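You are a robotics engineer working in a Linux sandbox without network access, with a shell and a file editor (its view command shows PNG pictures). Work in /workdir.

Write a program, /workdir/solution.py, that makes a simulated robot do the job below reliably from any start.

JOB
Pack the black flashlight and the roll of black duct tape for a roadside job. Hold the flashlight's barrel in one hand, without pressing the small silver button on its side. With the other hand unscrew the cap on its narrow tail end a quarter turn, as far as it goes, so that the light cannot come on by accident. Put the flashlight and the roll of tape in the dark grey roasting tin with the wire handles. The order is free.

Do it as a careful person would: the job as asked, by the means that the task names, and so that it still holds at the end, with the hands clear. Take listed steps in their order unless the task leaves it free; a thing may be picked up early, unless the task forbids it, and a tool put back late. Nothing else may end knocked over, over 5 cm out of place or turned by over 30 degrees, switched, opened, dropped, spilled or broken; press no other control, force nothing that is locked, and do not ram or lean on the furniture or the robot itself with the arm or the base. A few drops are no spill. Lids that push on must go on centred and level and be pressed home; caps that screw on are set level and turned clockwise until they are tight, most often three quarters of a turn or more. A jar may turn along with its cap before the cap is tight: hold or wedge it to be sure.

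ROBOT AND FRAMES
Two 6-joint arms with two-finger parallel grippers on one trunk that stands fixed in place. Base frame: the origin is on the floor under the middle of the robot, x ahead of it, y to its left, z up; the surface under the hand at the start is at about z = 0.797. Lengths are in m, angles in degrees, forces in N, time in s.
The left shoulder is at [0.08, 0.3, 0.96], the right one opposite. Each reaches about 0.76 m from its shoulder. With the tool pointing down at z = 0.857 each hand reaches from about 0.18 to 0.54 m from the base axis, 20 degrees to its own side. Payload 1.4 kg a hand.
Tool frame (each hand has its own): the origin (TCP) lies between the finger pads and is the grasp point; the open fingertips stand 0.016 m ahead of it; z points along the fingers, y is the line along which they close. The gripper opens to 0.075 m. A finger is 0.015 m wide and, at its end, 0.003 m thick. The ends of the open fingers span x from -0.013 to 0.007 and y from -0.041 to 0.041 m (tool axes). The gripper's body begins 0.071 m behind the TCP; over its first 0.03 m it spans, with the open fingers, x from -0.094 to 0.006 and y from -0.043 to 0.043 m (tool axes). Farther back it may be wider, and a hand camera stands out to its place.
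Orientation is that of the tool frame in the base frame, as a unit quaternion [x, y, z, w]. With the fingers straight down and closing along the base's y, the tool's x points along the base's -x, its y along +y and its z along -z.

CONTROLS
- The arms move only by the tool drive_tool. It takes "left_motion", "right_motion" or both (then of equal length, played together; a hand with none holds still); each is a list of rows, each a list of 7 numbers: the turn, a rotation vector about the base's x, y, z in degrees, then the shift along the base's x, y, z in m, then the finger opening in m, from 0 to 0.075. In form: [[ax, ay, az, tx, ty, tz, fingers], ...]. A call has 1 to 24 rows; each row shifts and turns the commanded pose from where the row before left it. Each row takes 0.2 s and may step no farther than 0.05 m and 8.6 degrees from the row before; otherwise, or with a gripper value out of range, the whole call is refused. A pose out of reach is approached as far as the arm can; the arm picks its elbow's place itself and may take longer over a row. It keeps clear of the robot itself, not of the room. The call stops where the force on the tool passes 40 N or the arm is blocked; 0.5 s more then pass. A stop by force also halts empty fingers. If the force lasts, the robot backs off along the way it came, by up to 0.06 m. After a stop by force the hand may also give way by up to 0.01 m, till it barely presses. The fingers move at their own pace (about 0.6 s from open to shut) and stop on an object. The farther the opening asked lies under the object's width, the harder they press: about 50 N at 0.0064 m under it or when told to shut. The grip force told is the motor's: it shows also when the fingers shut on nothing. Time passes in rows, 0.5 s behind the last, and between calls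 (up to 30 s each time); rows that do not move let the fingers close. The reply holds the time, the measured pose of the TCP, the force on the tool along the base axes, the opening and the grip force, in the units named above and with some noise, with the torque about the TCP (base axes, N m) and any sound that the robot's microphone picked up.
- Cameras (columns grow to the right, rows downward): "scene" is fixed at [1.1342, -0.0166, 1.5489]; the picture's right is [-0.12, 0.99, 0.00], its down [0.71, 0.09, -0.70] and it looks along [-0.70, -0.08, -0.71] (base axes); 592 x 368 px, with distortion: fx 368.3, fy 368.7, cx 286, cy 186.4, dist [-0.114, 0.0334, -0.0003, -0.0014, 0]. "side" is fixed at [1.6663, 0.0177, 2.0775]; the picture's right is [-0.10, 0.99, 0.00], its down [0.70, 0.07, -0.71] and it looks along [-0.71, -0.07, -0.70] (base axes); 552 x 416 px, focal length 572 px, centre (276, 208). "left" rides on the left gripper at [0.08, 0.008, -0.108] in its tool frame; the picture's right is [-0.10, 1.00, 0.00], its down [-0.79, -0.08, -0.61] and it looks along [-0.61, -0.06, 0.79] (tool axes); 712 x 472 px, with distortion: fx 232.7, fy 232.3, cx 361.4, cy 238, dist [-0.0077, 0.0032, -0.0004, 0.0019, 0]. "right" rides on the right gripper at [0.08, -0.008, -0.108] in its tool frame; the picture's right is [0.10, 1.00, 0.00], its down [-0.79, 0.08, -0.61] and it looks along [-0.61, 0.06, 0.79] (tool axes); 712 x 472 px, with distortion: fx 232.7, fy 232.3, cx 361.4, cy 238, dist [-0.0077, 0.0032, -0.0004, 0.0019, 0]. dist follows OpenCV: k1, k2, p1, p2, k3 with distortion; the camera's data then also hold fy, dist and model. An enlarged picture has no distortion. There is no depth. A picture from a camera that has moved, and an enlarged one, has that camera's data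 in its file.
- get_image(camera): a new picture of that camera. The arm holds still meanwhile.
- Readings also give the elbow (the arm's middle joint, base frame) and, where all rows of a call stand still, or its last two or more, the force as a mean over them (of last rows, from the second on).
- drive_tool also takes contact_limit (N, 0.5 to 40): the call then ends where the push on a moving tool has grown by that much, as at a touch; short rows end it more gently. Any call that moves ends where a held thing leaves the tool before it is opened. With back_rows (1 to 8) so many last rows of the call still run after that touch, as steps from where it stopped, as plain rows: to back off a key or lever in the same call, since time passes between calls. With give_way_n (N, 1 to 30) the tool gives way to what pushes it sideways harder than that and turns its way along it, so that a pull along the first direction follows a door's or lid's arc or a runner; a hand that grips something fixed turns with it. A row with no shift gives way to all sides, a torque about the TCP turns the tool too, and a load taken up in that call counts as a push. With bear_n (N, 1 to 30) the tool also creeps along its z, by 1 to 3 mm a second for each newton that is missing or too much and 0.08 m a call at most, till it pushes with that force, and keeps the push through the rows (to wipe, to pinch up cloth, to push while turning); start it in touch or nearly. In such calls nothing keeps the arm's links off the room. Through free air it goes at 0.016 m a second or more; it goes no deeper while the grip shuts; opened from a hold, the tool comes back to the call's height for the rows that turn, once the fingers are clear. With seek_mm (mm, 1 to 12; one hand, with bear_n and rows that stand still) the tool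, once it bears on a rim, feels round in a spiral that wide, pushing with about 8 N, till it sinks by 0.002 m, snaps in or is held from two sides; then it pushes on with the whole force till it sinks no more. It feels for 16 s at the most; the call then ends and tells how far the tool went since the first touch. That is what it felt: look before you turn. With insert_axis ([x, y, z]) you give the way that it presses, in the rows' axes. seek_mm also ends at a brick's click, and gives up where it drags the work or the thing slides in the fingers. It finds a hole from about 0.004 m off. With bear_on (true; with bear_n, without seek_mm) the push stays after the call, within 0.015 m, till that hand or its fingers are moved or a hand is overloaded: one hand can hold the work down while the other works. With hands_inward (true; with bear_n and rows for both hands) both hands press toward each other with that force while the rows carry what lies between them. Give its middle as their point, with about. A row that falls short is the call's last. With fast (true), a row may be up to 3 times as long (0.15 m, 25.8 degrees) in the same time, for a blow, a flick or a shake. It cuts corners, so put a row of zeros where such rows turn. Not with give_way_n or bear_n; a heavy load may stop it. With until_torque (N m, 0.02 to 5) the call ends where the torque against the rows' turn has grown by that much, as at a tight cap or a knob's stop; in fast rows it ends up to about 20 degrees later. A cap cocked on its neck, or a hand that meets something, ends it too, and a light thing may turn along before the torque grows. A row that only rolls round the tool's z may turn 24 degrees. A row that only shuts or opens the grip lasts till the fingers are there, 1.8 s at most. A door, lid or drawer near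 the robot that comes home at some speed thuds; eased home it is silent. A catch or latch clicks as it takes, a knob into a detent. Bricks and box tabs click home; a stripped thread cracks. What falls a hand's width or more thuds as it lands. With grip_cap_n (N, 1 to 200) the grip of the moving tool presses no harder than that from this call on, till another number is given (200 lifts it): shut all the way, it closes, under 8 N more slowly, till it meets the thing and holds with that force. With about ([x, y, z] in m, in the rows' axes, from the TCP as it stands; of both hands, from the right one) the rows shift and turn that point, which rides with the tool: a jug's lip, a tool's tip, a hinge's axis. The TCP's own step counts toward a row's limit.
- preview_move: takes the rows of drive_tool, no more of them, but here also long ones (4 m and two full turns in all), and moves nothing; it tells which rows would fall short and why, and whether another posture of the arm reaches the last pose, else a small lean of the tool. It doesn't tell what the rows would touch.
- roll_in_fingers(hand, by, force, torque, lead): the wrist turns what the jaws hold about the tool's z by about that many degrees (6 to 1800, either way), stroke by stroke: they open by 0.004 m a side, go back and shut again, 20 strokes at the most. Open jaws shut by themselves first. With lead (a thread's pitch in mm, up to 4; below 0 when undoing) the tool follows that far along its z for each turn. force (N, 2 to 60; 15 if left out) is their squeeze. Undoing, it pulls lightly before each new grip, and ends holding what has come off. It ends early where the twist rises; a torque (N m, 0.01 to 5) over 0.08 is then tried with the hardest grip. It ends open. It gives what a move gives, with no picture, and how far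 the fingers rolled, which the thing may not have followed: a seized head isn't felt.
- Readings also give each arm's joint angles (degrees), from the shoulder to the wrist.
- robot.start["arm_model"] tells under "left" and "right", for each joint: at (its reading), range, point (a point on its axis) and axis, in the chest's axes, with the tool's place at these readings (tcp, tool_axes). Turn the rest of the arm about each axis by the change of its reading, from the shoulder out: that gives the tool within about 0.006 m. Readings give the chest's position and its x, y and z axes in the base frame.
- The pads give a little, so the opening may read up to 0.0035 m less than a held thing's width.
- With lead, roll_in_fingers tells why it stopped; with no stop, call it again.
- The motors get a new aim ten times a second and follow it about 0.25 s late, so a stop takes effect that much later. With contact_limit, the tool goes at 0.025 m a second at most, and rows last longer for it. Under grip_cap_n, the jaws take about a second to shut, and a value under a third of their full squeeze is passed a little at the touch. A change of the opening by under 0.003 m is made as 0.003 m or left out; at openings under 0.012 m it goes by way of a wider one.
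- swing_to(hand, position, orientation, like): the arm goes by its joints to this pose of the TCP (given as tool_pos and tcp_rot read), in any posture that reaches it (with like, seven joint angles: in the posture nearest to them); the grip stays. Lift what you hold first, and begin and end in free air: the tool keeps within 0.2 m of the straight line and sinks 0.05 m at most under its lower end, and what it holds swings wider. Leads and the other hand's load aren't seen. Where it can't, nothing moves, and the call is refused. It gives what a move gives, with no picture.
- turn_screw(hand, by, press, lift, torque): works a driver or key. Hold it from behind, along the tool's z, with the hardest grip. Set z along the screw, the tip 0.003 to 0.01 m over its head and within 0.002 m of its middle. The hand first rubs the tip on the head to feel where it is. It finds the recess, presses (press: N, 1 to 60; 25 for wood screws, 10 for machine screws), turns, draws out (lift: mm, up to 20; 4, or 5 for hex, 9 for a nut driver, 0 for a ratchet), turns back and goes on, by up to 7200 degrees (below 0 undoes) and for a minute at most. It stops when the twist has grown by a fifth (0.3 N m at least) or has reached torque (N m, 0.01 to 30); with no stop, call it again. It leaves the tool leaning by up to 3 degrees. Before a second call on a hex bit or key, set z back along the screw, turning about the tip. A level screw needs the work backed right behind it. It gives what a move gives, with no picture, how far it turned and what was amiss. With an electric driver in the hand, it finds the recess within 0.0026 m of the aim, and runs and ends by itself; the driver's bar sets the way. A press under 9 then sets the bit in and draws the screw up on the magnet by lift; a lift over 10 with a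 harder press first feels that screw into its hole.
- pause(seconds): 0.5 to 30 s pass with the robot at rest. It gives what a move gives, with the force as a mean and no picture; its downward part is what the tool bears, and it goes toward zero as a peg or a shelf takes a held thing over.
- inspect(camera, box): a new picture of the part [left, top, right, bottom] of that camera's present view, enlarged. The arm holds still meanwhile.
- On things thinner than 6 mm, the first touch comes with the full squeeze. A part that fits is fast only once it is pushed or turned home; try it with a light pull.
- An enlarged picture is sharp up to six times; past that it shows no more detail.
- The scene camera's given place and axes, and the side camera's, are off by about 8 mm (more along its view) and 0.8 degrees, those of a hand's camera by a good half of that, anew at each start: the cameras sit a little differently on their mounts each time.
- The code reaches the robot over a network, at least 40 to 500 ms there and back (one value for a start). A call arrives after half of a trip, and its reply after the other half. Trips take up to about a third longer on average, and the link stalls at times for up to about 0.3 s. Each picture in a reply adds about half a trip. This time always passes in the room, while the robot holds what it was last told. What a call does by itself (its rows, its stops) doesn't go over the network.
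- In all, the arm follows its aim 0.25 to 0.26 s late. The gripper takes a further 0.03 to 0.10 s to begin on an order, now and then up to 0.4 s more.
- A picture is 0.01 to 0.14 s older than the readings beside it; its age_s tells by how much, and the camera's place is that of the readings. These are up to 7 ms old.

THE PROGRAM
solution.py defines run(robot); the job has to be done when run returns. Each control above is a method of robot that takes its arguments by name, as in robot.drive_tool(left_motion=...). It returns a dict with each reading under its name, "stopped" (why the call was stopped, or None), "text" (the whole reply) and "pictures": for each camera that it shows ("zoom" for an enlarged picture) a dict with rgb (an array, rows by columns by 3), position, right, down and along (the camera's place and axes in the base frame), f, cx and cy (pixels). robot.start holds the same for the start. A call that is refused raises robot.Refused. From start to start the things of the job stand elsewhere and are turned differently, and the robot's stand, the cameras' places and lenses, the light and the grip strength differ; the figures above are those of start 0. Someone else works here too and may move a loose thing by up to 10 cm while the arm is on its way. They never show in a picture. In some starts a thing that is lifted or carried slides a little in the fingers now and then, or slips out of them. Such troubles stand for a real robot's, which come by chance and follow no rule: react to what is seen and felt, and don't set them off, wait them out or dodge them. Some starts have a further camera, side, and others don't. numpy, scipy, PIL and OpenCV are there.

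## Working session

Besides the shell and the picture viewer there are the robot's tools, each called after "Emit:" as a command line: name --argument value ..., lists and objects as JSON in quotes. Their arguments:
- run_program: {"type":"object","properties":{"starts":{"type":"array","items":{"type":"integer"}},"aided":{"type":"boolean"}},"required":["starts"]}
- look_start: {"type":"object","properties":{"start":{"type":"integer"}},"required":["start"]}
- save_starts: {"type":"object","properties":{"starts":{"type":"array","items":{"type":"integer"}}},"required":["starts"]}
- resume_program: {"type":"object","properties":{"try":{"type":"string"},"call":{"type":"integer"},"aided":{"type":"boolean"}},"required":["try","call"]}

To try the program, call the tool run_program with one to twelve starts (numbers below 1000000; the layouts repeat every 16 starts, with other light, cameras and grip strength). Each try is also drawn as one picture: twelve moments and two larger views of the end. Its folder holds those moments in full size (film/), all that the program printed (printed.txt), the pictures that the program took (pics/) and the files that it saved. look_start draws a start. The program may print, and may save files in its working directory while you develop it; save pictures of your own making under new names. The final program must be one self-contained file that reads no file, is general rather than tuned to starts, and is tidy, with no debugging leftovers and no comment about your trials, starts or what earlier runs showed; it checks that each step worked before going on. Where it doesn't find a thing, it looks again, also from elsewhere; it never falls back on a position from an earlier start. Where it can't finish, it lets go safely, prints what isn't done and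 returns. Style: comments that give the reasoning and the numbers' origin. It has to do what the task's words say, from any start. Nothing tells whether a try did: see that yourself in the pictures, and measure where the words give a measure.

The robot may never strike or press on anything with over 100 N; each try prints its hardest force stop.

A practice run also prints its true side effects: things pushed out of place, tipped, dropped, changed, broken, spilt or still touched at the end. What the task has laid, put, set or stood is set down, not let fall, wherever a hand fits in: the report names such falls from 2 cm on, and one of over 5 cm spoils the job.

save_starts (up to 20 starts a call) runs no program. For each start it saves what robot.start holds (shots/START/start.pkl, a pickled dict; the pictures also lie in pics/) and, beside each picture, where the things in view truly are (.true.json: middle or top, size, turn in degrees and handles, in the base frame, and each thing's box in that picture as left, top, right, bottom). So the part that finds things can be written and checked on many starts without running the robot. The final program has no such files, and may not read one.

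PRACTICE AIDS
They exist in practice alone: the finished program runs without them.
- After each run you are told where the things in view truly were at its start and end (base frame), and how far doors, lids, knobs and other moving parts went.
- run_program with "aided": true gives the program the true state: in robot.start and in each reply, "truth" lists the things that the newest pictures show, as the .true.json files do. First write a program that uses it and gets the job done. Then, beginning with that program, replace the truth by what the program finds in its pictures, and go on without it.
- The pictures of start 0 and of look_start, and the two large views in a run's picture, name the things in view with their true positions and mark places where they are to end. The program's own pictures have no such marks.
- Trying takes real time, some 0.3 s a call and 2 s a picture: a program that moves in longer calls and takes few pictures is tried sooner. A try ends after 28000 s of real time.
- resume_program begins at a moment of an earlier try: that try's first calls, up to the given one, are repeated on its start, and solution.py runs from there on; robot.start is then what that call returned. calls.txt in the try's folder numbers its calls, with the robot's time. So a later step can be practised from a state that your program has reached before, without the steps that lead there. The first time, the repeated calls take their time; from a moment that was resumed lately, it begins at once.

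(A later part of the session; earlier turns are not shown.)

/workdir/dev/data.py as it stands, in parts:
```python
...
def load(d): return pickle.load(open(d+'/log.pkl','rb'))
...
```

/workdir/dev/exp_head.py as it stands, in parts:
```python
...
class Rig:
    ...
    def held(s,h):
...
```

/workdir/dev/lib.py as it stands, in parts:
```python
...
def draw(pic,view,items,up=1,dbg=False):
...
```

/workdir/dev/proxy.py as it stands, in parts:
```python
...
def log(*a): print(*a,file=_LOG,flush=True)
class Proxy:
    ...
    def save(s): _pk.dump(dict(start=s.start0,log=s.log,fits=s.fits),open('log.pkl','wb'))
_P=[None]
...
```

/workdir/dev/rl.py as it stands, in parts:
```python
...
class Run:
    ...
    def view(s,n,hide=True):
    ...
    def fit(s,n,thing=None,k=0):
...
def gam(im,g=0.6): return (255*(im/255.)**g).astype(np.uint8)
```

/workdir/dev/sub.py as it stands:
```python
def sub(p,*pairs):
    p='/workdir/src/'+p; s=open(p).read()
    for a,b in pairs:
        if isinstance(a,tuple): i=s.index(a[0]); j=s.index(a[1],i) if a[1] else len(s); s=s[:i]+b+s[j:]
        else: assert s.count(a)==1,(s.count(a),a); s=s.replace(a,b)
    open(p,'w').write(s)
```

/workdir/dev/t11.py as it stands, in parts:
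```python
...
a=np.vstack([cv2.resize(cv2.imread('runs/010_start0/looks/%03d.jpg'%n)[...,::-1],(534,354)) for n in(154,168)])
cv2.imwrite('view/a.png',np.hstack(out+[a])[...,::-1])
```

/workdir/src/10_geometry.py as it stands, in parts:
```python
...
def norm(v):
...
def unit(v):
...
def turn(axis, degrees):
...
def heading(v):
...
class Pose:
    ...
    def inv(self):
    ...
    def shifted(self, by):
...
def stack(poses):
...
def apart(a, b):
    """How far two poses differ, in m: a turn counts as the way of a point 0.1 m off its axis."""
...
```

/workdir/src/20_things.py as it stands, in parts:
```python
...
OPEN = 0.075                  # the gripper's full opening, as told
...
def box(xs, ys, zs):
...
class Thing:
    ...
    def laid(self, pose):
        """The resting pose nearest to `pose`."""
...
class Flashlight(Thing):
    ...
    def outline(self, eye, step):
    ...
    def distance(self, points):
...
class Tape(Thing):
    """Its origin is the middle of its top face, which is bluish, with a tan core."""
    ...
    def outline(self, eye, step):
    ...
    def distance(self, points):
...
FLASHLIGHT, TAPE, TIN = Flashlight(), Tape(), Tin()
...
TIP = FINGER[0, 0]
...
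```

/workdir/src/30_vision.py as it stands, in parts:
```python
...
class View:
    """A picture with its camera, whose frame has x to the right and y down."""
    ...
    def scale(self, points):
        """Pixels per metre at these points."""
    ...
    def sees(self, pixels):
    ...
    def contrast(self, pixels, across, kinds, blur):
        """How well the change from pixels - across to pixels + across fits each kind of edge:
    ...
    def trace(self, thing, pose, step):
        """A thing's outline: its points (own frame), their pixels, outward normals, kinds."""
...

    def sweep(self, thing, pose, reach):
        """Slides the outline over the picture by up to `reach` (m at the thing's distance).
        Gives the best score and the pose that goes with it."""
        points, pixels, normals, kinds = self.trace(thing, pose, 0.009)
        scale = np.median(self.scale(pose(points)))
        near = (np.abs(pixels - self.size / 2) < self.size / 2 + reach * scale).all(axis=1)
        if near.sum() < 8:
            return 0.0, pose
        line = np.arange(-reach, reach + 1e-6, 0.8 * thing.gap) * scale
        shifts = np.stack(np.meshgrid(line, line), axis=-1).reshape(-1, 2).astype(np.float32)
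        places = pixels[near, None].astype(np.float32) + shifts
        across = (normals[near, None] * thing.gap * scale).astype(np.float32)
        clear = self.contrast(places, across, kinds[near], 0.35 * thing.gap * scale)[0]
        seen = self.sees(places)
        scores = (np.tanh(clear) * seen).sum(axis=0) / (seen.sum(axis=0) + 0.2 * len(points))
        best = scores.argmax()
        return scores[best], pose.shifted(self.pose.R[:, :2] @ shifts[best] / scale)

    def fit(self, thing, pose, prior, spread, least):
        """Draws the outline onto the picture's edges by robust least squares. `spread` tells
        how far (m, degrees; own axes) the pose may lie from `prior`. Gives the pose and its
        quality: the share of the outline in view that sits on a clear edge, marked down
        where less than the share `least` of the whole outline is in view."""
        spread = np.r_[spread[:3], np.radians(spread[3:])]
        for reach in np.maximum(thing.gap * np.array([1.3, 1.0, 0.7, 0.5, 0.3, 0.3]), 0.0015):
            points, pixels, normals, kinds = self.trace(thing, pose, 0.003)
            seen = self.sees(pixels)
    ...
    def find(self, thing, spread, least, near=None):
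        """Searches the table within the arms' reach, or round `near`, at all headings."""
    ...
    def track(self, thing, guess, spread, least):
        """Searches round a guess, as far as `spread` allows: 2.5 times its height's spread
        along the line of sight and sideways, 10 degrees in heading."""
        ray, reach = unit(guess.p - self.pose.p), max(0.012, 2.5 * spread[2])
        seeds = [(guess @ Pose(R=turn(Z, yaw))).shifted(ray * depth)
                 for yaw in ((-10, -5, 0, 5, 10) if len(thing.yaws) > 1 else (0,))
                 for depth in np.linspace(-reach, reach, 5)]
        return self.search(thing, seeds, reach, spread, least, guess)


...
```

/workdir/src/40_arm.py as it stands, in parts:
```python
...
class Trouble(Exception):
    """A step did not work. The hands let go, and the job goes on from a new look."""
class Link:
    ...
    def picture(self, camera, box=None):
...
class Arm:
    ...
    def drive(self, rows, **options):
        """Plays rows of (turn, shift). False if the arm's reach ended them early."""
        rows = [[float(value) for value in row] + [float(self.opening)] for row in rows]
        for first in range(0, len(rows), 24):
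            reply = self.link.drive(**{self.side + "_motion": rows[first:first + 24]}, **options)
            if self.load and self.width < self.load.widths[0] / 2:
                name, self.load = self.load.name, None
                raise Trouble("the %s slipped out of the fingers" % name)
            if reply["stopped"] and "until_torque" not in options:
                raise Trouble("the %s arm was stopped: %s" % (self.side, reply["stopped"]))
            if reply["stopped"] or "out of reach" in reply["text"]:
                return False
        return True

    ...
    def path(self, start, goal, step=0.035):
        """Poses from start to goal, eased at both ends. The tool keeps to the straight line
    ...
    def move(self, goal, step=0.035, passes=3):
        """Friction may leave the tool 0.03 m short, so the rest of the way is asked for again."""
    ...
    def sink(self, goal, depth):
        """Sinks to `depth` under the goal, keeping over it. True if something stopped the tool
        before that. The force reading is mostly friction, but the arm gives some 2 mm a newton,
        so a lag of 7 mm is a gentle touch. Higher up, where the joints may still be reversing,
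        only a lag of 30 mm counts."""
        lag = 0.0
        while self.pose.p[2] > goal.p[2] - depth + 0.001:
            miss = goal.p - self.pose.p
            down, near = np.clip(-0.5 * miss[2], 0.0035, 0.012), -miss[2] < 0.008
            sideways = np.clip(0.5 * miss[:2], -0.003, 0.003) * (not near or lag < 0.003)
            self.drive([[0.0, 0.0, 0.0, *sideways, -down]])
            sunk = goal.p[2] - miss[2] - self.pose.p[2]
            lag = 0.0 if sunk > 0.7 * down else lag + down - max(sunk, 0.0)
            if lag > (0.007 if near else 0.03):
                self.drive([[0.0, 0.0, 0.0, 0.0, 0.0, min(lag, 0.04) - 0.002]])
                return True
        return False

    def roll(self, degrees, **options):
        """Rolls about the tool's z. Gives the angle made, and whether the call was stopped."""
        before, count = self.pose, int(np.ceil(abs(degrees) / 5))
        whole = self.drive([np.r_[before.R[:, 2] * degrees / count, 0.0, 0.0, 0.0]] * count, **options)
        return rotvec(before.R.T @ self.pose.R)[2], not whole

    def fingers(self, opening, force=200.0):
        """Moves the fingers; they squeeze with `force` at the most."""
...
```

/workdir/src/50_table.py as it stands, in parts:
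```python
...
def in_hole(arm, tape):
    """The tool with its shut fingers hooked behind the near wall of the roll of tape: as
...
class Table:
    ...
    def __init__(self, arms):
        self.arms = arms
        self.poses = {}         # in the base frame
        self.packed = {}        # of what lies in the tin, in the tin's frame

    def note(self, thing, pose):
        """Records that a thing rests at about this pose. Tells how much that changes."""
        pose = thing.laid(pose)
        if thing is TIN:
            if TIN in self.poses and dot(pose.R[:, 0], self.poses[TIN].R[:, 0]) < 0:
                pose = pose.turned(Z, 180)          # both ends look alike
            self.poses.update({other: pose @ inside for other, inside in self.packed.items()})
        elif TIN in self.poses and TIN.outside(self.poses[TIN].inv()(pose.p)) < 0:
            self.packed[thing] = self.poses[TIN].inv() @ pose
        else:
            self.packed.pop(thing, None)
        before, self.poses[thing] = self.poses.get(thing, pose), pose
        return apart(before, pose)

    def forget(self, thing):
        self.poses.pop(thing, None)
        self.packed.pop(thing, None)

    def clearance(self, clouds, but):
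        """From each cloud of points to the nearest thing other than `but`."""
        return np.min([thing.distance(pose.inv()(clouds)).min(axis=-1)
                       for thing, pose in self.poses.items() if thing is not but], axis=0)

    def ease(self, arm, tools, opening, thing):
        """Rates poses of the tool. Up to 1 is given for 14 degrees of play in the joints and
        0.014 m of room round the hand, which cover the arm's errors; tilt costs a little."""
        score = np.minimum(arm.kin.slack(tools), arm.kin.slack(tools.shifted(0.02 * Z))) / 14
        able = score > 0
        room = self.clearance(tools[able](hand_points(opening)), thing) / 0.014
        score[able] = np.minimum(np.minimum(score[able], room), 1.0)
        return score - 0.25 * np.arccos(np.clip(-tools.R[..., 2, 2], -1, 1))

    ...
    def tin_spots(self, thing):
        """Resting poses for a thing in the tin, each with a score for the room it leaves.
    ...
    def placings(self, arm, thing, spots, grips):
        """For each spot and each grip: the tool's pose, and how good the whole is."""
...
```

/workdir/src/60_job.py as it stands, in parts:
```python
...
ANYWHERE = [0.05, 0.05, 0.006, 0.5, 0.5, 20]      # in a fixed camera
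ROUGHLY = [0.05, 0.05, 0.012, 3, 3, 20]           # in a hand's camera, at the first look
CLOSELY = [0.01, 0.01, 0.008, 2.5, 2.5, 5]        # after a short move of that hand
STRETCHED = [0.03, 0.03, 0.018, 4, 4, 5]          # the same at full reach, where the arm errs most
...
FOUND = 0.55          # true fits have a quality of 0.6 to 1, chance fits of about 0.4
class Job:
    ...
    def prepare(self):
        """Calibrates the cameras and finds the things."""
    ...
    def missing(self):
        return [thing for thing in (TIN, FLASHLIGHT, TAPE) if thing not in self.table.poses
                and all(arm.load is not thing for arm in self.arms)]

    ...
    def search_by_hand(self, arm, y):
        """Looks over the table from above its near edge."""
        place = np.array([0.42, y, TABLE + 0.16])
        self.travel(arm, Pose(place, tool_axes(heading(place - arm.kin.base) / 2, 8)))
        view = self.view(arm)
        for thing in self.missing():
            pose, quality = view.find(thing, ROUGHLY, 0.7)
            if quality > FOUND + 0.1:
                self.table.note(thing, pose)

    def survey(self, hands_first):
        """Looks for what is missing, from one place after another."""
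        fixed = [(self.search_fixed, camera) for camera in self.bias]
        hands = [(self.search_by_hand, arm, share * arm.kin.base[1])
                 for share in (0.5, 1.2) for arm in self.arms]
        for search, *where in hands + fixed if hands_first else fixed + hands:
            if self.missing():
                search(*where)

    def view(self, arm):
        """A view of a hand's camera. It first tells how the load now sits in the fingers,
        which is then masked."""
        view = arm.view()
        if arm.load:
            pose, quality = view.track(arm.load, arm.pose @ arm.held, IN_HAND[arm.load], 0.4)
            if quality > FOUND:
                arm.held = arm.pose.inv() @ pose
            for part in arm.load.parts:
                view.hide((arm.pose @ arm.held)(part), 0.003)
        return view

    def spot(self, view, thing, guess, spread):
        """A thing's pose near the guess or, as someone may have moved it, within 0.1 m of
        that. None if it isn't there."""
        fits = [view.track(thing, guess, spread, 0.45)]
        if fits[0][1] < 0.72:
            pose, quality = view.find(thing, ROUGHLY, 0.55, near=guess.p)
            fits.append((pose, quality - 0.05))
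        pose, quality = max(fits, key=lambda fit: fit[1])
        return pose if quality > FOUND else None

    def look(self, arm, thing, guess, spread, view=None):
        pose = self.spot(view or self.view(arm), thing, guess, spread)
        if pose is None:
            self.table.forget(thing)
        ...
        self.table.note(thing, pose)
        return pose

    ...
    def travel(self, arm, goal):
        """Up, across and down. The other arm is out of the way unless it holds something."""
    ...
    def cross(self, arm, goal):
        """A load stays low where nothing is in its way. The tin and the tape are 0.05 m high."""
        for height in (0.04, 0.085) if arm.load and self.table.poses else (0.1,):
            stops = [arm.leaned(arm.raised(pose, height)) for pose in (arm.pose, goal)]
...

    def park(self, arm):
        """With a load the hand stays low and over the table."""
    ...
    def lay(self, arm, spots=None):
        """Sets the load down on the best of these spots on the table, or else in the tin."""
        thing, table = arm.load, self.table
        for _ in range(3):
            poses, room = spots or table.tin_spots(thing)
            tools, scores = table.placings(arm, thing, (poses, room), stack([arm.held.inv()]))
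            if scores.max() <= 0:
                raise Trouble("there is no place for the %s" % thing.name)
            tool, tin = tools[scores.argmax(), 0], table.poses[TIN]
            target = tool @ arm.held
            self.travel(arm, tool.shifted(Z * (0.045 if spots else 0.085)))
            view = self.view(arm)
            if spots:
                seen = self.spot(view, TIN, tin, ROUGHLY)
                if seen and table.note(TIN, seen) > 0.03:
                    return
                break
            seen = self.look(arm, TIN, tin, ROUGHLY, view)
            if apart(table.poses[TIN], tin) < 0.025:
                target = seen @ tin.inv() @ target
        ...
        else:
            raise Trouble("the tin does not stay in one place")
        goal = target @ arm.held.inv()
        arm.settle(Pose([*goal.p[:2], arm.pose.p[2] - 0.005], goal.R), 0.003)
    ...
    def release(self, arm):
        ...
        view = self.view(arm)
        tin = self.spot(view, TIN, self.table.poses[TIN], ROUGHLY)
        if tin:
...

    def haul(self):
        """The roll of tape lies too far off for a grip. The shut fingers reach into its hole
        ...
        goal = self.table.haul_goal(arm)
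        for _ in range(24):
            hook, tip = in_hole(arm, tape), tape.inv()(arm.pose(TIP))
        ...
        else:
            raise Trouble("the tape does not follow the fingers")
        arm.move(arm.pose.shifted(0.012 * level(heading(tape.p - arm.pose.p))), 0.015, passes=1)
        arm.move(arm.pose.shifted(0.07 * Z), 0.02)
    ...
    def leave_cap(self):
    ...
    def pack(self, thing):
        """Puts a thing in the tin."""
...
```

```bash
cd /workdir && git add -A src dev >/dev/null 2>&1; git -c user.name=me -c user.email=me@x commit -qm "first whole job" ; grep -v '^  #' runs/014_start0/log.txt | sed -n '7,$p' | cut -c1-140 | sed 's/  */ /g'; awk '/== haul/{f=1} /== pick/{if(f)exit} f&&/^  #/{print}' runs/014_start0/log.txt | cut -c1-130 | sed 's/  */ /g'
```

```text
-- route flashlight 0.99 left pick direct None
== pick left flashlight #5
 track #9 flashlight q=0.98 0.3s p[476 132 815] h-48 off[12.3 -9.6 1.8] rot[-0. -1.9 -2.4] true[472 138 814] cap0.0
 track #12 flashlight q=0.96 0.3s p[476 132 815] h-48 off[-0.7 0.9 -0.5] rot[-0.3 -0.7 0.2] true[472 138 814] cap0.0
 track #16 flashlight q=0.96 0.3s p[473 132 816] h-48 off[-2.6 -0.7 1.1] rot[-0.1 -0.1 -0. ] true[472 138 814] cap0.0
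 track #25 flashlight q=0.80 0.2s p[474 133 856] h-49 off[-0.2 0.5 0.7] rot[ 0. 1.9 -0.9] true[474 139 851] cap0.0
-- route flashlight 1.00 left held direct ('held', array([-24.3, -0.5, -0.6]), array([ 1., -1., 0.]))
 track #30 flashlight q=0.80 0.2s p[421 178 892] h79 off[-0.1 -0.7 1.1] rot[-0. 2.1 -0.4] true[424 182 889] cap0.0
 track #33 flashlight q=0.71 0.3s p[415 179 919] h82 off[-5.8 1.2 27.9] rot[-0.3 -2.7 1.2] true[424 182 889] cap0.0
 track #34 flashlight q=0.93 0.2s p[416 180 919] h82 off[ 0.5 0.4 -0.8] rot[0. 0. 0.] true[424 182 889] cap0.0
 track #36 flashlight q=0.98 0.2s p[415 182 918] h82 off[-0.2 1.8 -0.6] rot[-0. -0.3 0.5] true[424 182 889] cap0.0
 track #38 flashlight q=1.00 0.1s p[416 183 914] h82 off[ 1.1 1. -4. ] rot[ 0. 0.6 -0.3] true[424 182 889] cap0.0
 track #40 flashlight q=0.98 0.2s p[417 184 910] h81 off[ 0.5 1.1 -3.7] rot[ 0. 0.4 -0.1] true[424 183 889] cap0.0
== twist #42
 rolled 60 of 60 False cap 59.5 picture 45
 track #47 flashlight q=0.95 0.2s p[418 188 908] h81 off[ 1.4 3.7 -2.6] rot[-0. 0.1 -0.1] true[425 186 887] cap59.5
== twist #51
 rolled 47 of 60 True cap 86.6 picture 54
 rolled 6 of 8 False cap 90.0 picture 56
 track #61 flashlight q=0.80 0.2s p[420 185 886] h81 off[-0.1 0.1 0.1] rot[-0. 1. 0.2] true[424 190 883] cap90.0
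== pack flashlight #61
-- route flashlight 0.61 left held relay ('held', array([-22.9, -0.5, -2.4]), array([ 1., -4., 1.]))
== lay left #61
 track #63 flashlight q=0.80 0.2s p[482 81 860] h60 off[ 0.8 0.8 -0.1] rot[ 0. -2.4 -0. ] true[484 91 855] cap90.0
 track #63 tin q=0.18 0.0s p[ 476 -215 847] h72 off[ 2. 8. -0.1] rot[-0. 0. -3.9] true[ 485 -226 822] y76
 find #63 tin q=0.00 0.0s
== release left #72
 track #76 tin q=0.09 0.2s p[ 457 -220 846] h64 off[-16.6 3.5 -1. ] rot[ 0.1 0.2 -11.6] true[ 485 -226 822] y76
 find #76 tin q=0.39 0.1s p[529 -91 827] h86 true[ 485 -226 822] y76
 track #76 flashlight q=0.98 0.3s p[484 83 817] h60 off[3.7 2.8 3.7] rot[-0.1 -1.8 0.2] true[481 90 814] cap90.0
-- route flashlight 0.88 right pick direct None
== pick right flashlight #76
 track #81 flashlight q=0.91 0.3s p[478 100 824] h64 off[-5.2 17.2 10. ] rot[-0. -4.9 4.1] true[481 90 814] cap90.0
 track #84 flashlight q=0.87 0.3s p[479 102 824] h64 off[0.5 1.7 0.6] rot[-0. 0.9 0.1] true[481 90 814] cap90.0
 track #89 flashlight q=0.85 0.3s p[478 99 823] h64 off[-1.4 -2.3 -1.5] rot[-0.1 0.2 -0. ] true[481 90 814] cap90.0
 track #99 flashlight q=0.96 0.1s p[474 97 852] h64 off[-0.8 -1.9 -0.1] rot[0. 0.6 0.1] true[476 91 841] cap90.0
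-- route flashlight 0.88 right held direct ('held', array([-22.4, 0.1, 0.1]), array([ 0., -24., 0.]))
== lay right #99
 track #103 flashlight q=0.89 0.2s p[ 463 -286 900] h-54 off[ 0.9 0.3 -0.2] rot[ 0. -0.4 0.4] true[ 464 -289 897] cap90.0
 track #103 tin q=0.90 0.1s p[ 486 -233 844] h76 off[12.1 -9.1 -2.9] rot[-1.8 -1.6 0.4] true[ 485 -226 822] y76
== release right #121
 track #125 tin q=0.86 0.2s p[ 486 -233 843] h77 off[-0. 0. -4.1] rot[-2.1 -1.4 0.2] true[ 485 -226 822] y76
 track #125 flashlight q=0.47 0.3s p[ 456 -254 821] h-52 off[-22.7 37.1 7.2] rot[0.2 1.7 1.6] true[ 480 -295 818] cap90.0
 find #125 flashlight q=0.73 1.7s p[ 471 -275 823] h-53 true[ 480 -295 818] cap90.0
== pack tape #125
-- route tape -1.83 left pick direct None
== haul #125
 track #131 tape q=0.97 0.1s p[755 108 861] h-1 off[ 8.6 -9.2 14.2] rot[ 1.3 -4.4 0.4] true[751 114 824] tilt0
 track #133 tape q=0.92 0.1s p[753 107 860] h-0 off[-1.4 -1.2 -0.8] rot[ 0.2 -0. 0.6] true[751 114 824] tilt0
 track #135 tape q=1.00 0.1s p[752 106 860] h-0 off[-1.2 -0.8 -0.2] rot[ 0.3 0.6 -0.5] true[751 114 824] tilt0
 track #137 tape q=0.98 0.1s p[734 111 859] h-0 off[19.9 -5.9 -0.9] rot[-0.4 -0.7 0.3] true[732 120 824] tilt0
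 track #139 tape q=0.99 0.1s p[713 120 858] h0 off[17.6 -2.6 -1.7] rot[-0.1 -0.3 0.3] true[708 126 824] tilt0
 track #141 tape q=0.89 0.1s p[689 125 855] h-0 off[15.1 -5.2 -2.2] rot[ 0. 0.1 -0.5] true[685 132 824] tilt0
 track #143 tape q=0.85 0.1s p[670 131 853] h0 off[19.6 -5.4 -2.4] rot[0.1 0.9 0.7] true[670 136 825] tilt0
 track #145 tape q=0.92 0.1s p[619 141 853] h-0 off[-12.8 -0.5 0.2] rot[-0.4 -3.9 -0.3] true[614 147 824] tilt3
 track #147 tape q=0.95 0.1s p[554 163 849] h-0 off[-27. 9.5 -4.2] rot[ 0.4 3. -0.1] true[553 168 821] tilt0
 track #149 tape q=0.98 0.1s p[525 172 850] h1 off[-7. 2.2 1. ] rot[-0.1 0.3 0.6] true[523 176 821] tilt0
-- route tape 0.61 left pick relay None
== pick left tape #152
 track #156 tape q=0.88 0.0s p[530 171 849] h4 off[ 5.2 -0.6 2.2] rot[ 1.1 -3. 3.1] true[523 176 821] tilt0
 track #158 tape q=0.89 0.0s p[528 170 848] h4 off[-2.2 -0.8 -0.9] rot[ 0.1 -0.2 0.3] true[523 176 821] tilt0
 track #162 tape q=0.92 0.0s p[526 169 849] h4 off[-2.2 -1.2 0.2] rot[ 0.1 -0.3 0.2] true[523 176 821] tilt0
 track #167 tape q=0.99 0.0s p[527 170 883] h5 off[ 2.9 -1.1 1.6] rot[ 1.8 -0. 1.2] true[524 178 855] tilt2
-- route tape 0.61 left held relay ('held', array([-11. , -46.2, -18.1]), array([ -2., -11., -1.]))
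== lay left #167
 track #169 tape q=1.00 0.0s p[501 42 887] h-119 off[0.1 0. 0.1] rot[-0. -0.1 0.5] true[501 54 859] tilt6
 track #169 tin q=0.65 0.1s p[ 467 -241 852] h75 off[-18.5 -8.4 4.9] rot[-1.8 0.4 -1.5] true[ 485 -226 822] y76
 find #169 tin q=0.50 0.3s p[ 508 -275 847] h87 true[ 485 -226 822] y76
== release left #180
 track #183 tin q=0.66 0.1s p[ 472 -243 847] h75 off[ 4.5 -1.9 0.2] rot[-3.2 0.4 0. ] true[ 485 -226 822] y76
 find #183 tin q=0.70 0.5s p[ 471 -235 850] h76 true[ 485 -226 822] y76
 track #183 tape q=0.88 0.0s p[507 40 851] h-121 off[4.3 0.9 4.4] rot[ 2.2 0.8 -0.3] true[503 50 821] tilt0
-- route tape 0.89 right pick direct None
== pick right tape #183
 track #188 tape q=0.91 0.0s p[503 59 853] h-115 off[-3.2 18.8 5.6] rot[-0. 2.6 5.9] true[503 50 821] tilt0
 track #191 tape q=0.91 0.0s p[502 59 852] h-115 off[-1.4 0.2 -0.9] rot[ 0. 0.3 -0.1] true[503 50 821] tilt0
 track #195 tape q=0.95 0.0s p[501 57 851] h-114 off[-0.7 -1.7 -0.4] rot[0.1 0.2 1.1] true[503 50 821] tilt0
 track #201 tape q=1.00 0.1s p[500 56 885] h-113 off[-1.2 -0.5 0.4] rot[-0.4 0.6 1.1] true[501 50 855] tilt1
-- route tape 0.91 right held direct ('held', array([ 43.7, 17.7, -12. ]), array([ 21., -15., 117.]))
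== lay right #201
 track #204 tape q=0.93 0.1s p[ 495 -188 929] h-119 off[-0.1 0. 0.1] rot[-0.1 0.2 0.2] true[ 493 -189 900] tilt4
 track #204 tin q=0.78 0.1s p[ 498 -229 845] h77 off[26.3 14. -2.4] rot[-0.5 -2.1 1.6] true[ 485 -226 822] y76
 track #206 tape q=0.93 0.1s p[ 523 -180 943] h-118 off[0.1 0.1 0.1] rot[ 0. -0.1 0.4] true[ 523 -183 914] tilt2
 track #206 tin q=0.65 0.1s p[ 494 -226 843] h77 off[-4.4 2.5 -3.9] rot[-1.5 -1.9 0.6] true[ 485 -226 822] y76
 find #206 tin q=0.52 0.4s p[ 516 -224 840] h69 true[ 485 -226 822] y76
== release right #218
 track #221 tin q=0.80 0.1s p[ 475 -232 851] h78 off[-18.5 -6. 3.7] rot[-1.7 -2.3 0.2] true[ 485 -226 822] y76
 track #221 tape q=0.96 0.0s p[ 523 -172 856] h-119 off[2.8 1. 8.5] rot[ 1.4 2.4 -1.8] true[ 520 -176 825] tilt0
 #126 208s R 12x d[-138 -288 75] r[ 7 11 8] -> [ 331.8 -560.7 996.3] q [-44 18 79 67 90 2] F [-3 4 -2] w 0.04 0 
 #127 209s R 1x d[-2 1 -9] r[0 1 1] -> [ 332.1 -561.6 991.3] q [-44 19 80 66 90 1] F [0 0 2] w 0.04 0 
 #128 214s L 19x d[ 369 -426 -73] r[ 11 -38 -60] -> [701. 133.1 924.9] q [15 54 55 14 90 0] F [-12 4 0] w 0.04 0 
 #129 215s L 1x d[ 0 -4 -24] r[0 0 0] -> [701. 129.9 903.1] q [15 56 57 11 90 0] F [-2 1 2] w 0.04 0 
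 #130 216s L 1x d[0 0 0] r[0 0 0] -> [701.1 129.3 903. ] q [15 56 57 11 90 0] F [-1 1 1] w 0.0 39 {'grip_cap_n': 200.0} 
 #132 219s L 5x d[ 35 -16 -21] r[-1 -3 0] -> [736.8 113.6 881.3] q [15 68 39 13 90 0] F [-12 3 -1] w 0.0 38 
 #134 221s L 4x d[ -2 -1 -25] r[0 1 0] -> [733.9 111.9 857.5] q [16 70 40 12 90 0] F [-8 2 1] w 0.0 38 
 #136 223s L 6x d[-40 11 -6] r[ 3 12 0] -> [704. 118.3 858.5] q [16 68 38 26 90 0] F [2 1 0] w 0.0 38 
 #138 226s L 5x d[-31 10 -7] r[2 7 0] -> [680.4 127.2 858.7] q [16 64 42 30 90 0] F [-11 2 -1] w 0.0 38 
 #140 228s L 5x d[-31 10 -9] r[2 8 0] -> [656.6 132.8 857.4] q [16 64 40 39 90 0] F [-12 3 2] w 0.0 38 
 #142 231s L 5x d[-32 11 -9] r[2 7 0] -> [637.8 138.7 855.8] q [16 62 42 43 90 0] F [-2 1 3] w 0.0 38 
 #144 233s L 5x d[-33 10 -10] r[3 8 0] -> [596.7 150.8 837.3] q [16 62 44 52 90 0] F [-4 2 6] w 0.0 38 
 #146 236s L 6x d[-43 10 9] r[-1 -2 0] -> [535.2 168.1 820.8] q [16 48 73 40 90 0] F [ 7 -2 1] w 0.0 38 
 #148 238s L 6x d[-30 9 21] r[-2 -6 0] -> [500. 178.3 837.7] q [16 34 94 28 90 0] F [ 6 -2 1] w 0.0 39 
 #150 240s L 1x d[12 -3 0] r[0 0 0] -> [504.5 177.6 841.9] q [16 35 91 30 90 0] F [-6 2 0] w 0.0 38 
 #151 242s L 6x d[ 0 0 70] r[0 0 0] -> [503.5 178.5 898.4] q [15 33 81 45 90 0] F [ 0 0 -2] w 0.0 38 
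 #152 243s L 1x d[ 1 -1 13] r[-1 -2 0] -> [506. 177.4 915.5] q [16 31 80 45 90 0] F [ 4 -1 1] w 0.0 38 bash: git: command not found
```

View /workdir/runs/014_start0/film.png

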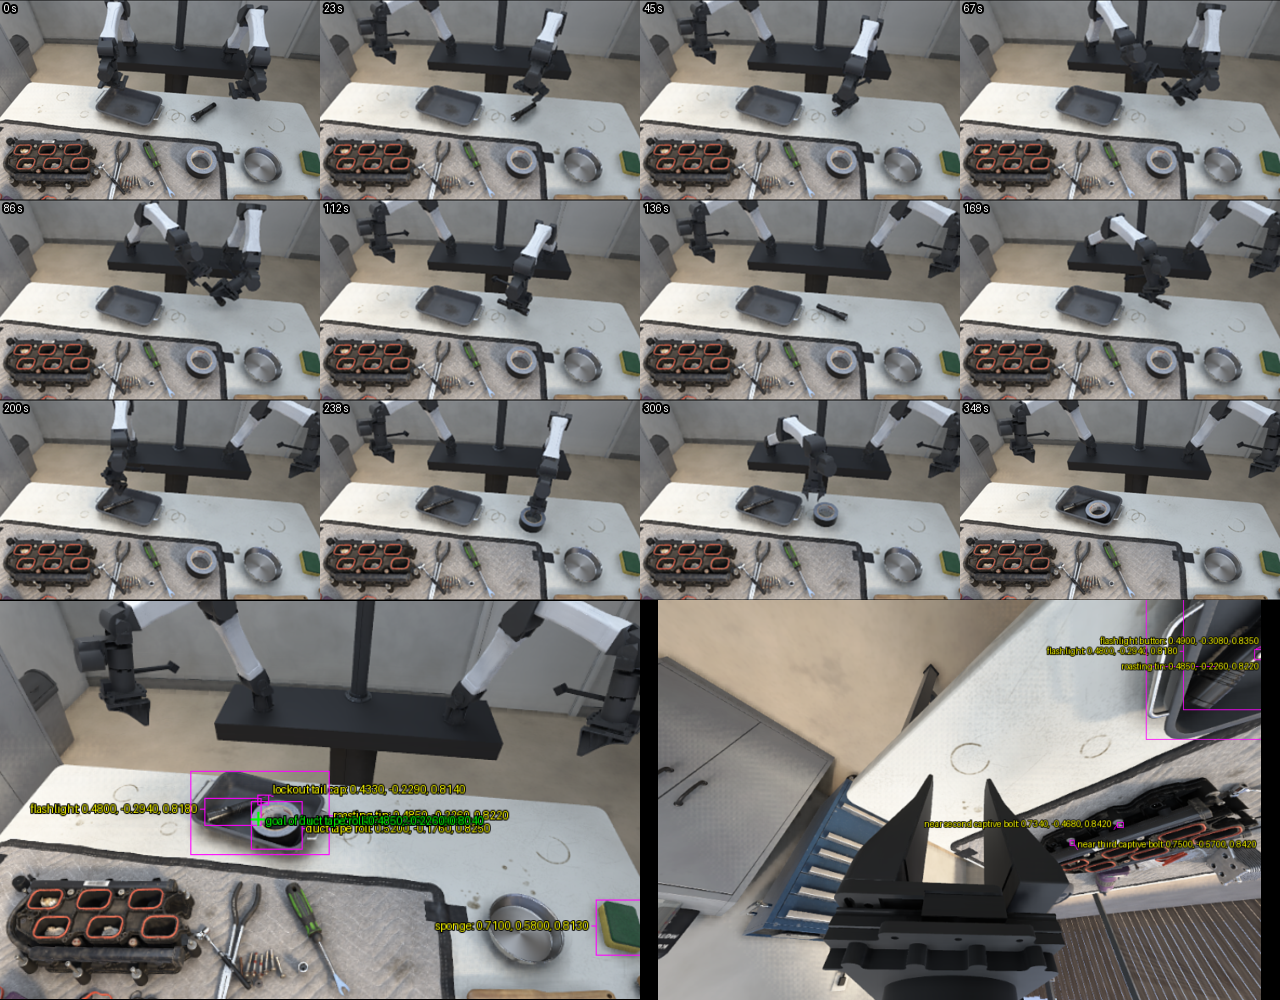

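```bash
cd /workdir && mkdir -p bak && cp -r src bak/src_014 && cat > dev/t13.py <<'E'
from rl import *
R=Run(sys.argv[1]); out=[]
for a in sys.argv[2:]:
    n,name=a.split(':'); n=int(n); thing={'f':FLASHLIGHT,'t':TAPE,'n':TIN}[name]
    v=R.view(n); F,G,f=R.fit(n,thing.name); v.shown=np.unpackbits(f['shown'])[:v.shown.size].reshape(v.shown.shape)
    F2,q=v.fit(thing,F,G or F,f['args'][0],0.45); im=draw(dict(rgb=gam(v.pic['rgb'],0.75)),v,[],1,True)[:400,6:706].copy(); cv2.putText(im,'%s %.2f'%(a,q),(5,20),0,0.6,(255,255,0),2); out.append(im)
if len(out)%2: out.append(out[0]*0)
cv2.imwrite('view/a.png',np.vstack([np.hstack(out[i:i+2]) for i in range(0,len(out),2)])[...,::-1])
E
python3 dev/t13.py 014_start0 125:f 169:n 183:n 204:n 206:n 221:n
```

```text
(no output)
```

View /workdir/view/a.png

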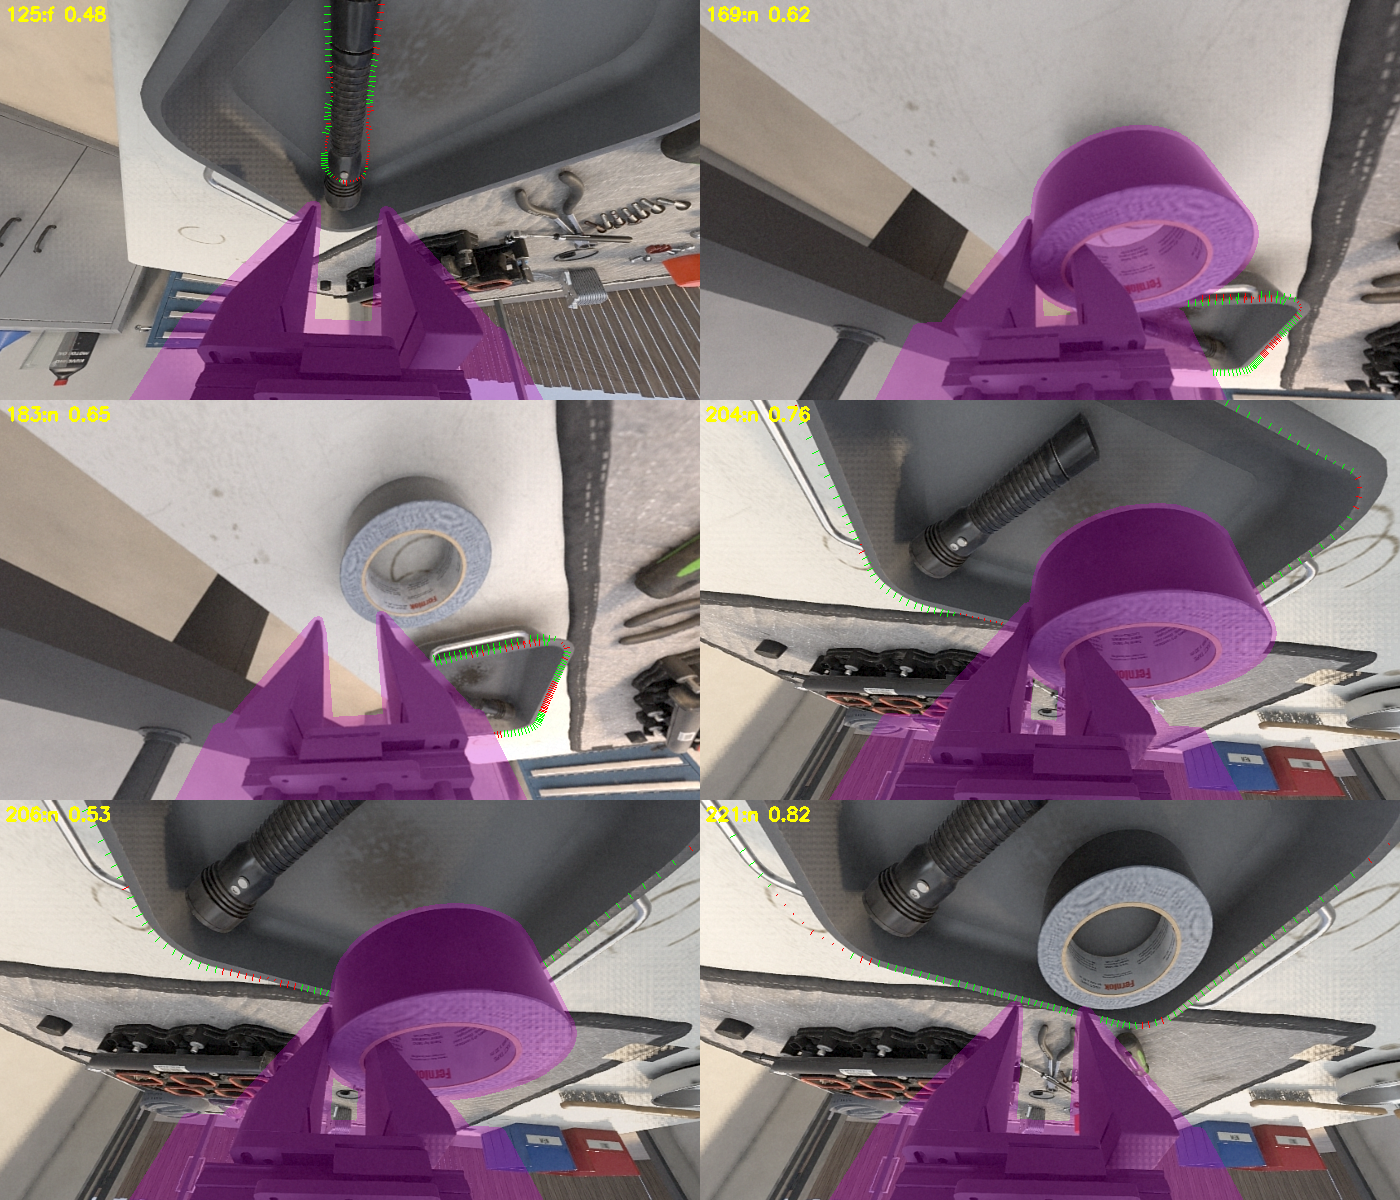

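```bash
cd /workdir && python3 - <<'E'
import sys; sys.path.insert(0,'dev')
from sub import sub
sub('30_vision.py',(("    def sweep(self","    def fit(self"),'''    def sweep(self, thing, pose, reach):
        """Slides the thing across the view by up to `reach` (m) and scores its outline.
        Gives the best score and the pose that goes with it."""
        points, pixels, normals, kinds = self.trace(thing, pose, 0.009)
        scales = self.scale(pose(points))[:, None]
        near = (np.abs(pixels - self.size / 2) < self.size / 2 + reach * scales).all(axis=1)
        if near.sum() < 8:
            return 0.0, pose
        line = np.linspace(-reach, reach, 2 * int(np.ceil(reach / (0.8 * thing.gap))) + 1)
        shifts = box(line, line, [0])[:, :2].astype(np.float32)
        pixels, normals, scales = (part[near, None].astype(np.float32) for part in (pixels, normals, scales))
        places = pixels + shifts * scales
        clear = self.contrast(places, normals * thing.gap * scales, kinds[near],
                              0.35 * thing.gap * np.median(scales))[0]
        seen = self.sees(places)
        scores = (np.tanh(clear) * seen).sum(axis=0) / (seen.sum(axis=0) + 0.2 * len(points))
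        best = scores.argmax()
        return scores[best], pose.shifted(self.pose.R[:, :2] @ shifts[best])

'''),
("for depth in np.linspace(-reach, reach, 5)]","for depth in np.linspace(-reach, reach, 7)]"))
sub('40_arm.py',('''            if self.load and self.width < self.load.widths[0] / 2:
''','''            if self.load and (self.width < self.load.widths[0] / 2 or "left the tool" in reply["text"]):
'''))
sub('50_table.py',('''        self.packed = {}        # of what lies in the tin, in the tin's frame
''','''        self.packed = {}        # of what lies in the tin, in the tin's frame
        self.doubted = {TIN, FLASHLIGHT, TAPE}          # what has to be looked for
'''),('''        pose = thing.laid(pose)
        if thing is TIN:''','''        pose = thing.laid(pose)
        self.doubted.discard(thing)
        if thing is TIN:'''),
(("    def forget(self","    def ease(self"),'''    def forget(self, thing):
        """The tin's last pose is kept, to tell its two ends apart when it is found again."""
        self.doubted.add(thing)
        if thing is not TIN:
            self.poses.pop(thing, None)
            self.packed.pop(thing, None)

    def clearance(self, clouds, but):
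        """From each cloud of points to the nearest thing other than `but`."""
        return np.min([np.ones(clouds.shape[:-2])] + [thing.distance(pose.inv()(clouds)).min(axis=-1)
                       for thing, pose in self.poses.items() if thing is not but], axis=0)

'''))
sub('60_job.py',("if thing not in self.table.poses\n                and all","if thing in self.table.doubted\n                and all"),
(" if arm.load and self.table.poses else"," if arm.load else"),
(("    def spot(self","    def look(self"),'''    def spot(self, view, thing, guess, spread):
        """A thing's pose near the guess or, as someone may have moved it, within 0.1 m of
        that. None if it isn't there."""
        pose, quality = view.track(thing, guess, spread, 0.45)
        if quality < 0.72:
            other, better = view.find(thing, ROUGHLY, 0.55, near=guess.p)
            if better > max(quality + 0.12, FOUND + 0.1):
                return other
        return pose if quality > FOUND else None

'''),
(("        tin = self.spot(view, TIN, self.table.poses[TIN], ROUGHLY)","    def haul(self"),'''        self.table.note(thing, pose)
        if thing in self.table.packed:
            self.look_in_tin(view, self.table.poses[TIN], CLOSELY)
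        else:
            self.look(arm, thing, thing.laid(pose), ROUGHLY, view)

    def look_in_tin(self, view, guess, spread):
        """Finds the tin, and then what lies in it. That is black on dark grey, so it is sought
        only where it may have rolled; what doesn't show is taken to lie as it was laid."""
        tin = self.spot(view, TIN, guess, spread)
        if tin is None:
            self.table.forget(TIN)
            raise Trouble("the tin is not where it was")
        self.table.note(TIN, tin)
        tin = tin @ TIN.laid(tin).inv() @ self.table.poses[TIN]
        for thing, inside in list(self.table.packed.items()):
            pose, quality = view.track(thing, tin @ inside, [0.004, 0.01, 0.005, 2, 2, 5], 0.6)
            if quality > FOUND:
                inside = tin.inv() @ pose
                self.table.note(thing, self.table.poses[TIN] @ inside)
        return tin

'''),
(("        thing, table = arm.load, self.table","        goal = target @ arm.held.inv()"),'''        thing, table = arm.load, self.table
        for again in (True, True, False):
            places = spots or table.tin_spots(thing)
            tools, scores = table.placings(arm, thing, places, stack([arm.held.inv()]))
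            if scores.max() <= 0:
                raise Trouble("there is no place for the %s" % thing.name)
            tool, tin = tools[scores.argmax(), 0], table.poses[TIN]
            target = tool @ arm.held
            self.travel(arm, tool.shifted(Z * (0.045 if spots else 0.085)))
            view = self.view(arm)
            if spots:
                break
            target = self.look_in_tin(view, tin, ROUGHLY) @ tin.inv() @ target
            room = table.clearance(thing.laid(target)(thing.foot) + 0.004 * Z, thing)
            if not again or (apart(table.poses[TIN], tin) < 0.02 and room > 0.001):
                break
'''),
(("        for _ in range(24):","        else:\n            raise Trouble(\"the tape does not"),'''        lag = 0.0
        for _ in range(24):
            hook, tip = in_hole(arm, tape), tape.inv()(arm.pose(TIP))
            miss, way, before = hook.p - arm.pose.p, (goal - tape.p) * [1, 1, 0], arm.pose.p[2]
            if tip[2] < -0.003 and norm(tip[:2]) < Tape.HOLE:
                if norm(way) < 0.015:
                    break
                tape = tape.shifted(unit(way) * min(0.04, norm(way)))
                hook = in_hole(arm, tape)
                # The fingers ride on the rim. Over 15 mm of lag there would tip the roll.
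                hook = hook.shifted(Z * max(0.0, lag + before - hook.p[2] - 0.015))
                arm.move(hook, 0.012, passes=1)
                lag = max(0.0, lag + arm.pose.p[2] - hook.p[2])
            else:
                # Come down by stages: at this reach the arm's error changes by the centimetre.
                close = norm(miss) < 0.035 and norm(miss[:2]) < 0.012
                arm.move(hook.shifted(Z * (0.0 if close else max(0.025, -miss[2] - 0.03))), 0.015, passes=1)
            tape = self.look(arm, TAPE, tape, STRETCHED)
'''))
s=open('src/60_job.py').read()
s+='''
    def check(self):
        """A last look from afar, with the hands clear. A thing that shows clearly outside the
        tin counts as not packed."""
        for arm in self.arms:
            self.park(arm)
        view = View(self.link.picture("scene"))
        for thing in (TIN, FLASHLIGHT, TAPE):
            pose, quality = view.find(thing, ANYWHERE, 0.7)
            if quality > FOUND + 0.15:
                self.table.note(thing, pose.shifted(self.bias["scene"]))

    # ---- the whole

    def undone(self):
        """The steps still to take: what they are for, the thing they need, and how they go."""
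        steps = [] if self.unscrewed else [("unscrew the cap", FLASHLIGHT, self.unscrew)]
        return steps + [("put the %s in the tin" % thing.name, thing, lambda thing=thing: self.pack(thing))
                        for thing in (FLASHLIGHT, TAPE) if thing not in self.table.packed]

    def recover(self):
        """Frees the hands of all but their loads. Whatever lies on the table may have moved."""
        if self.at_cap:
            self.leave_cap()
        for arm in self.arms:
            if arm.load and arm.width < arm.load.widths[0] / 2:
                arm.load = None
            if not arm.load and arm.opening == 0 and arm.width > 0.002:
                arm.fingers(min(OPEN, arm.width + 0.016))
        for thing in list(self.table.poses):
            if thing not in self.table.packed:
                self.table.doubted.add(thing)

    def work(self):
        """Takes the steps in turn. After a setback it looks anew and tries again; a step
        that has failed six times is left."""
        setbacks, shaken = {}, False
        while True:
            steps = [step for step in self.undone() if setbacks.get(step[0], 0) < 6]
            if not steps:
                return
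            name, thing, action = steps[0]
            try:
                if shaken:
                    self.recover()
                self.survey(hands_first=setbacks.get(name, 0) % 3 == 2)
                lost = [other for other in self.missing() if other in (thing, TIN)]
                if lost:
                    setbacks[name] = setbacks.get(name, 0) + 2
                    raise Trouble("the %s is nowhere to be seen" % lost[0].name)
                action()
                if not self.undone():
                    self.check()
                shaken = False
            except (Trouble, self.link.robot.Refused) as trouble:
                print("Setback (%s): %s." % (name, trouble))
                setbacks[name], shaken = setbacks.get(name, 0) + 1, True
'''
open('src/60_job.py','w').write(s)
E
cat > dev/e4.py <<'E'
_pr=print
def print(*a): _pr(*a); log('!!',*a)
def run(robot):
    P=_P[0]=Proxy(robot)
    try:
        job=Job(P); job.prepare(); job.work()
        for arm in job.arms: job.park(arm)
        print('undone',[s[0] for s in job.undone()],{t.name:(p.p[:2]*1000).round() for t,p in job.table.packed.items()})
    finally: P.save()
E
cat > dev/t14.py <<'E'
from rl import *
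R=Run('014_start0')
for n in(103,125,169,183,204,206,221):
    v=R.view(n); F,G,f=R.fit(n,'tin'); v.shown=np.unpackbits(f['shown'])[:v.shown.size].reshape(v.shown.shape)
    t0=time.time(); F2,q=v.track(TIN,G,*f['args']); print(n,F.p,round(f['q'],2),'->',F2.p,round(heading(F2.R[:,0])),round(q,2),round(time.time()-t0,2))
E
python3 dev/t14.py; dev/mk.sh dev/e4.py
```

```text
103 [ 0.4857 -0.2325  0.8441] 0.9 -> [ 0.4857 -0.2325  0.8441] 76 0.9 0.15
125 [ 0.4857 -0.2325  0.8429] 0.86 -> [ 0.4858 -0.2323  0.843 ] 77 0.85 0.15
169 [ 0.4672 -0.2409  0.8519] 0.65 -> [ 0.4645 -0.2438  0.851 ] 72 0.75 0.14
183 [ 0.4718 -0.2428  0.8472] 0.66 -> [ 0.4718 -0.243   0.8473] 75 0.67 0.14
204 [ 0.4981 -0.2288  0.8446] 0.78 -> [ 0.4982 -0.2276  0.8447] 77 0.77 0.14
206 [ 0.4936 -0.2263  0.8431] 0.65 -> [ 0.4855 -0.2232  0.843 ] 77 0.61 0.13
221 [ 0.4752 -0.2323  0.8507] 0.8 -> [ 0.4857 -0.2245  0.8435] 77 0.87 0.14
```

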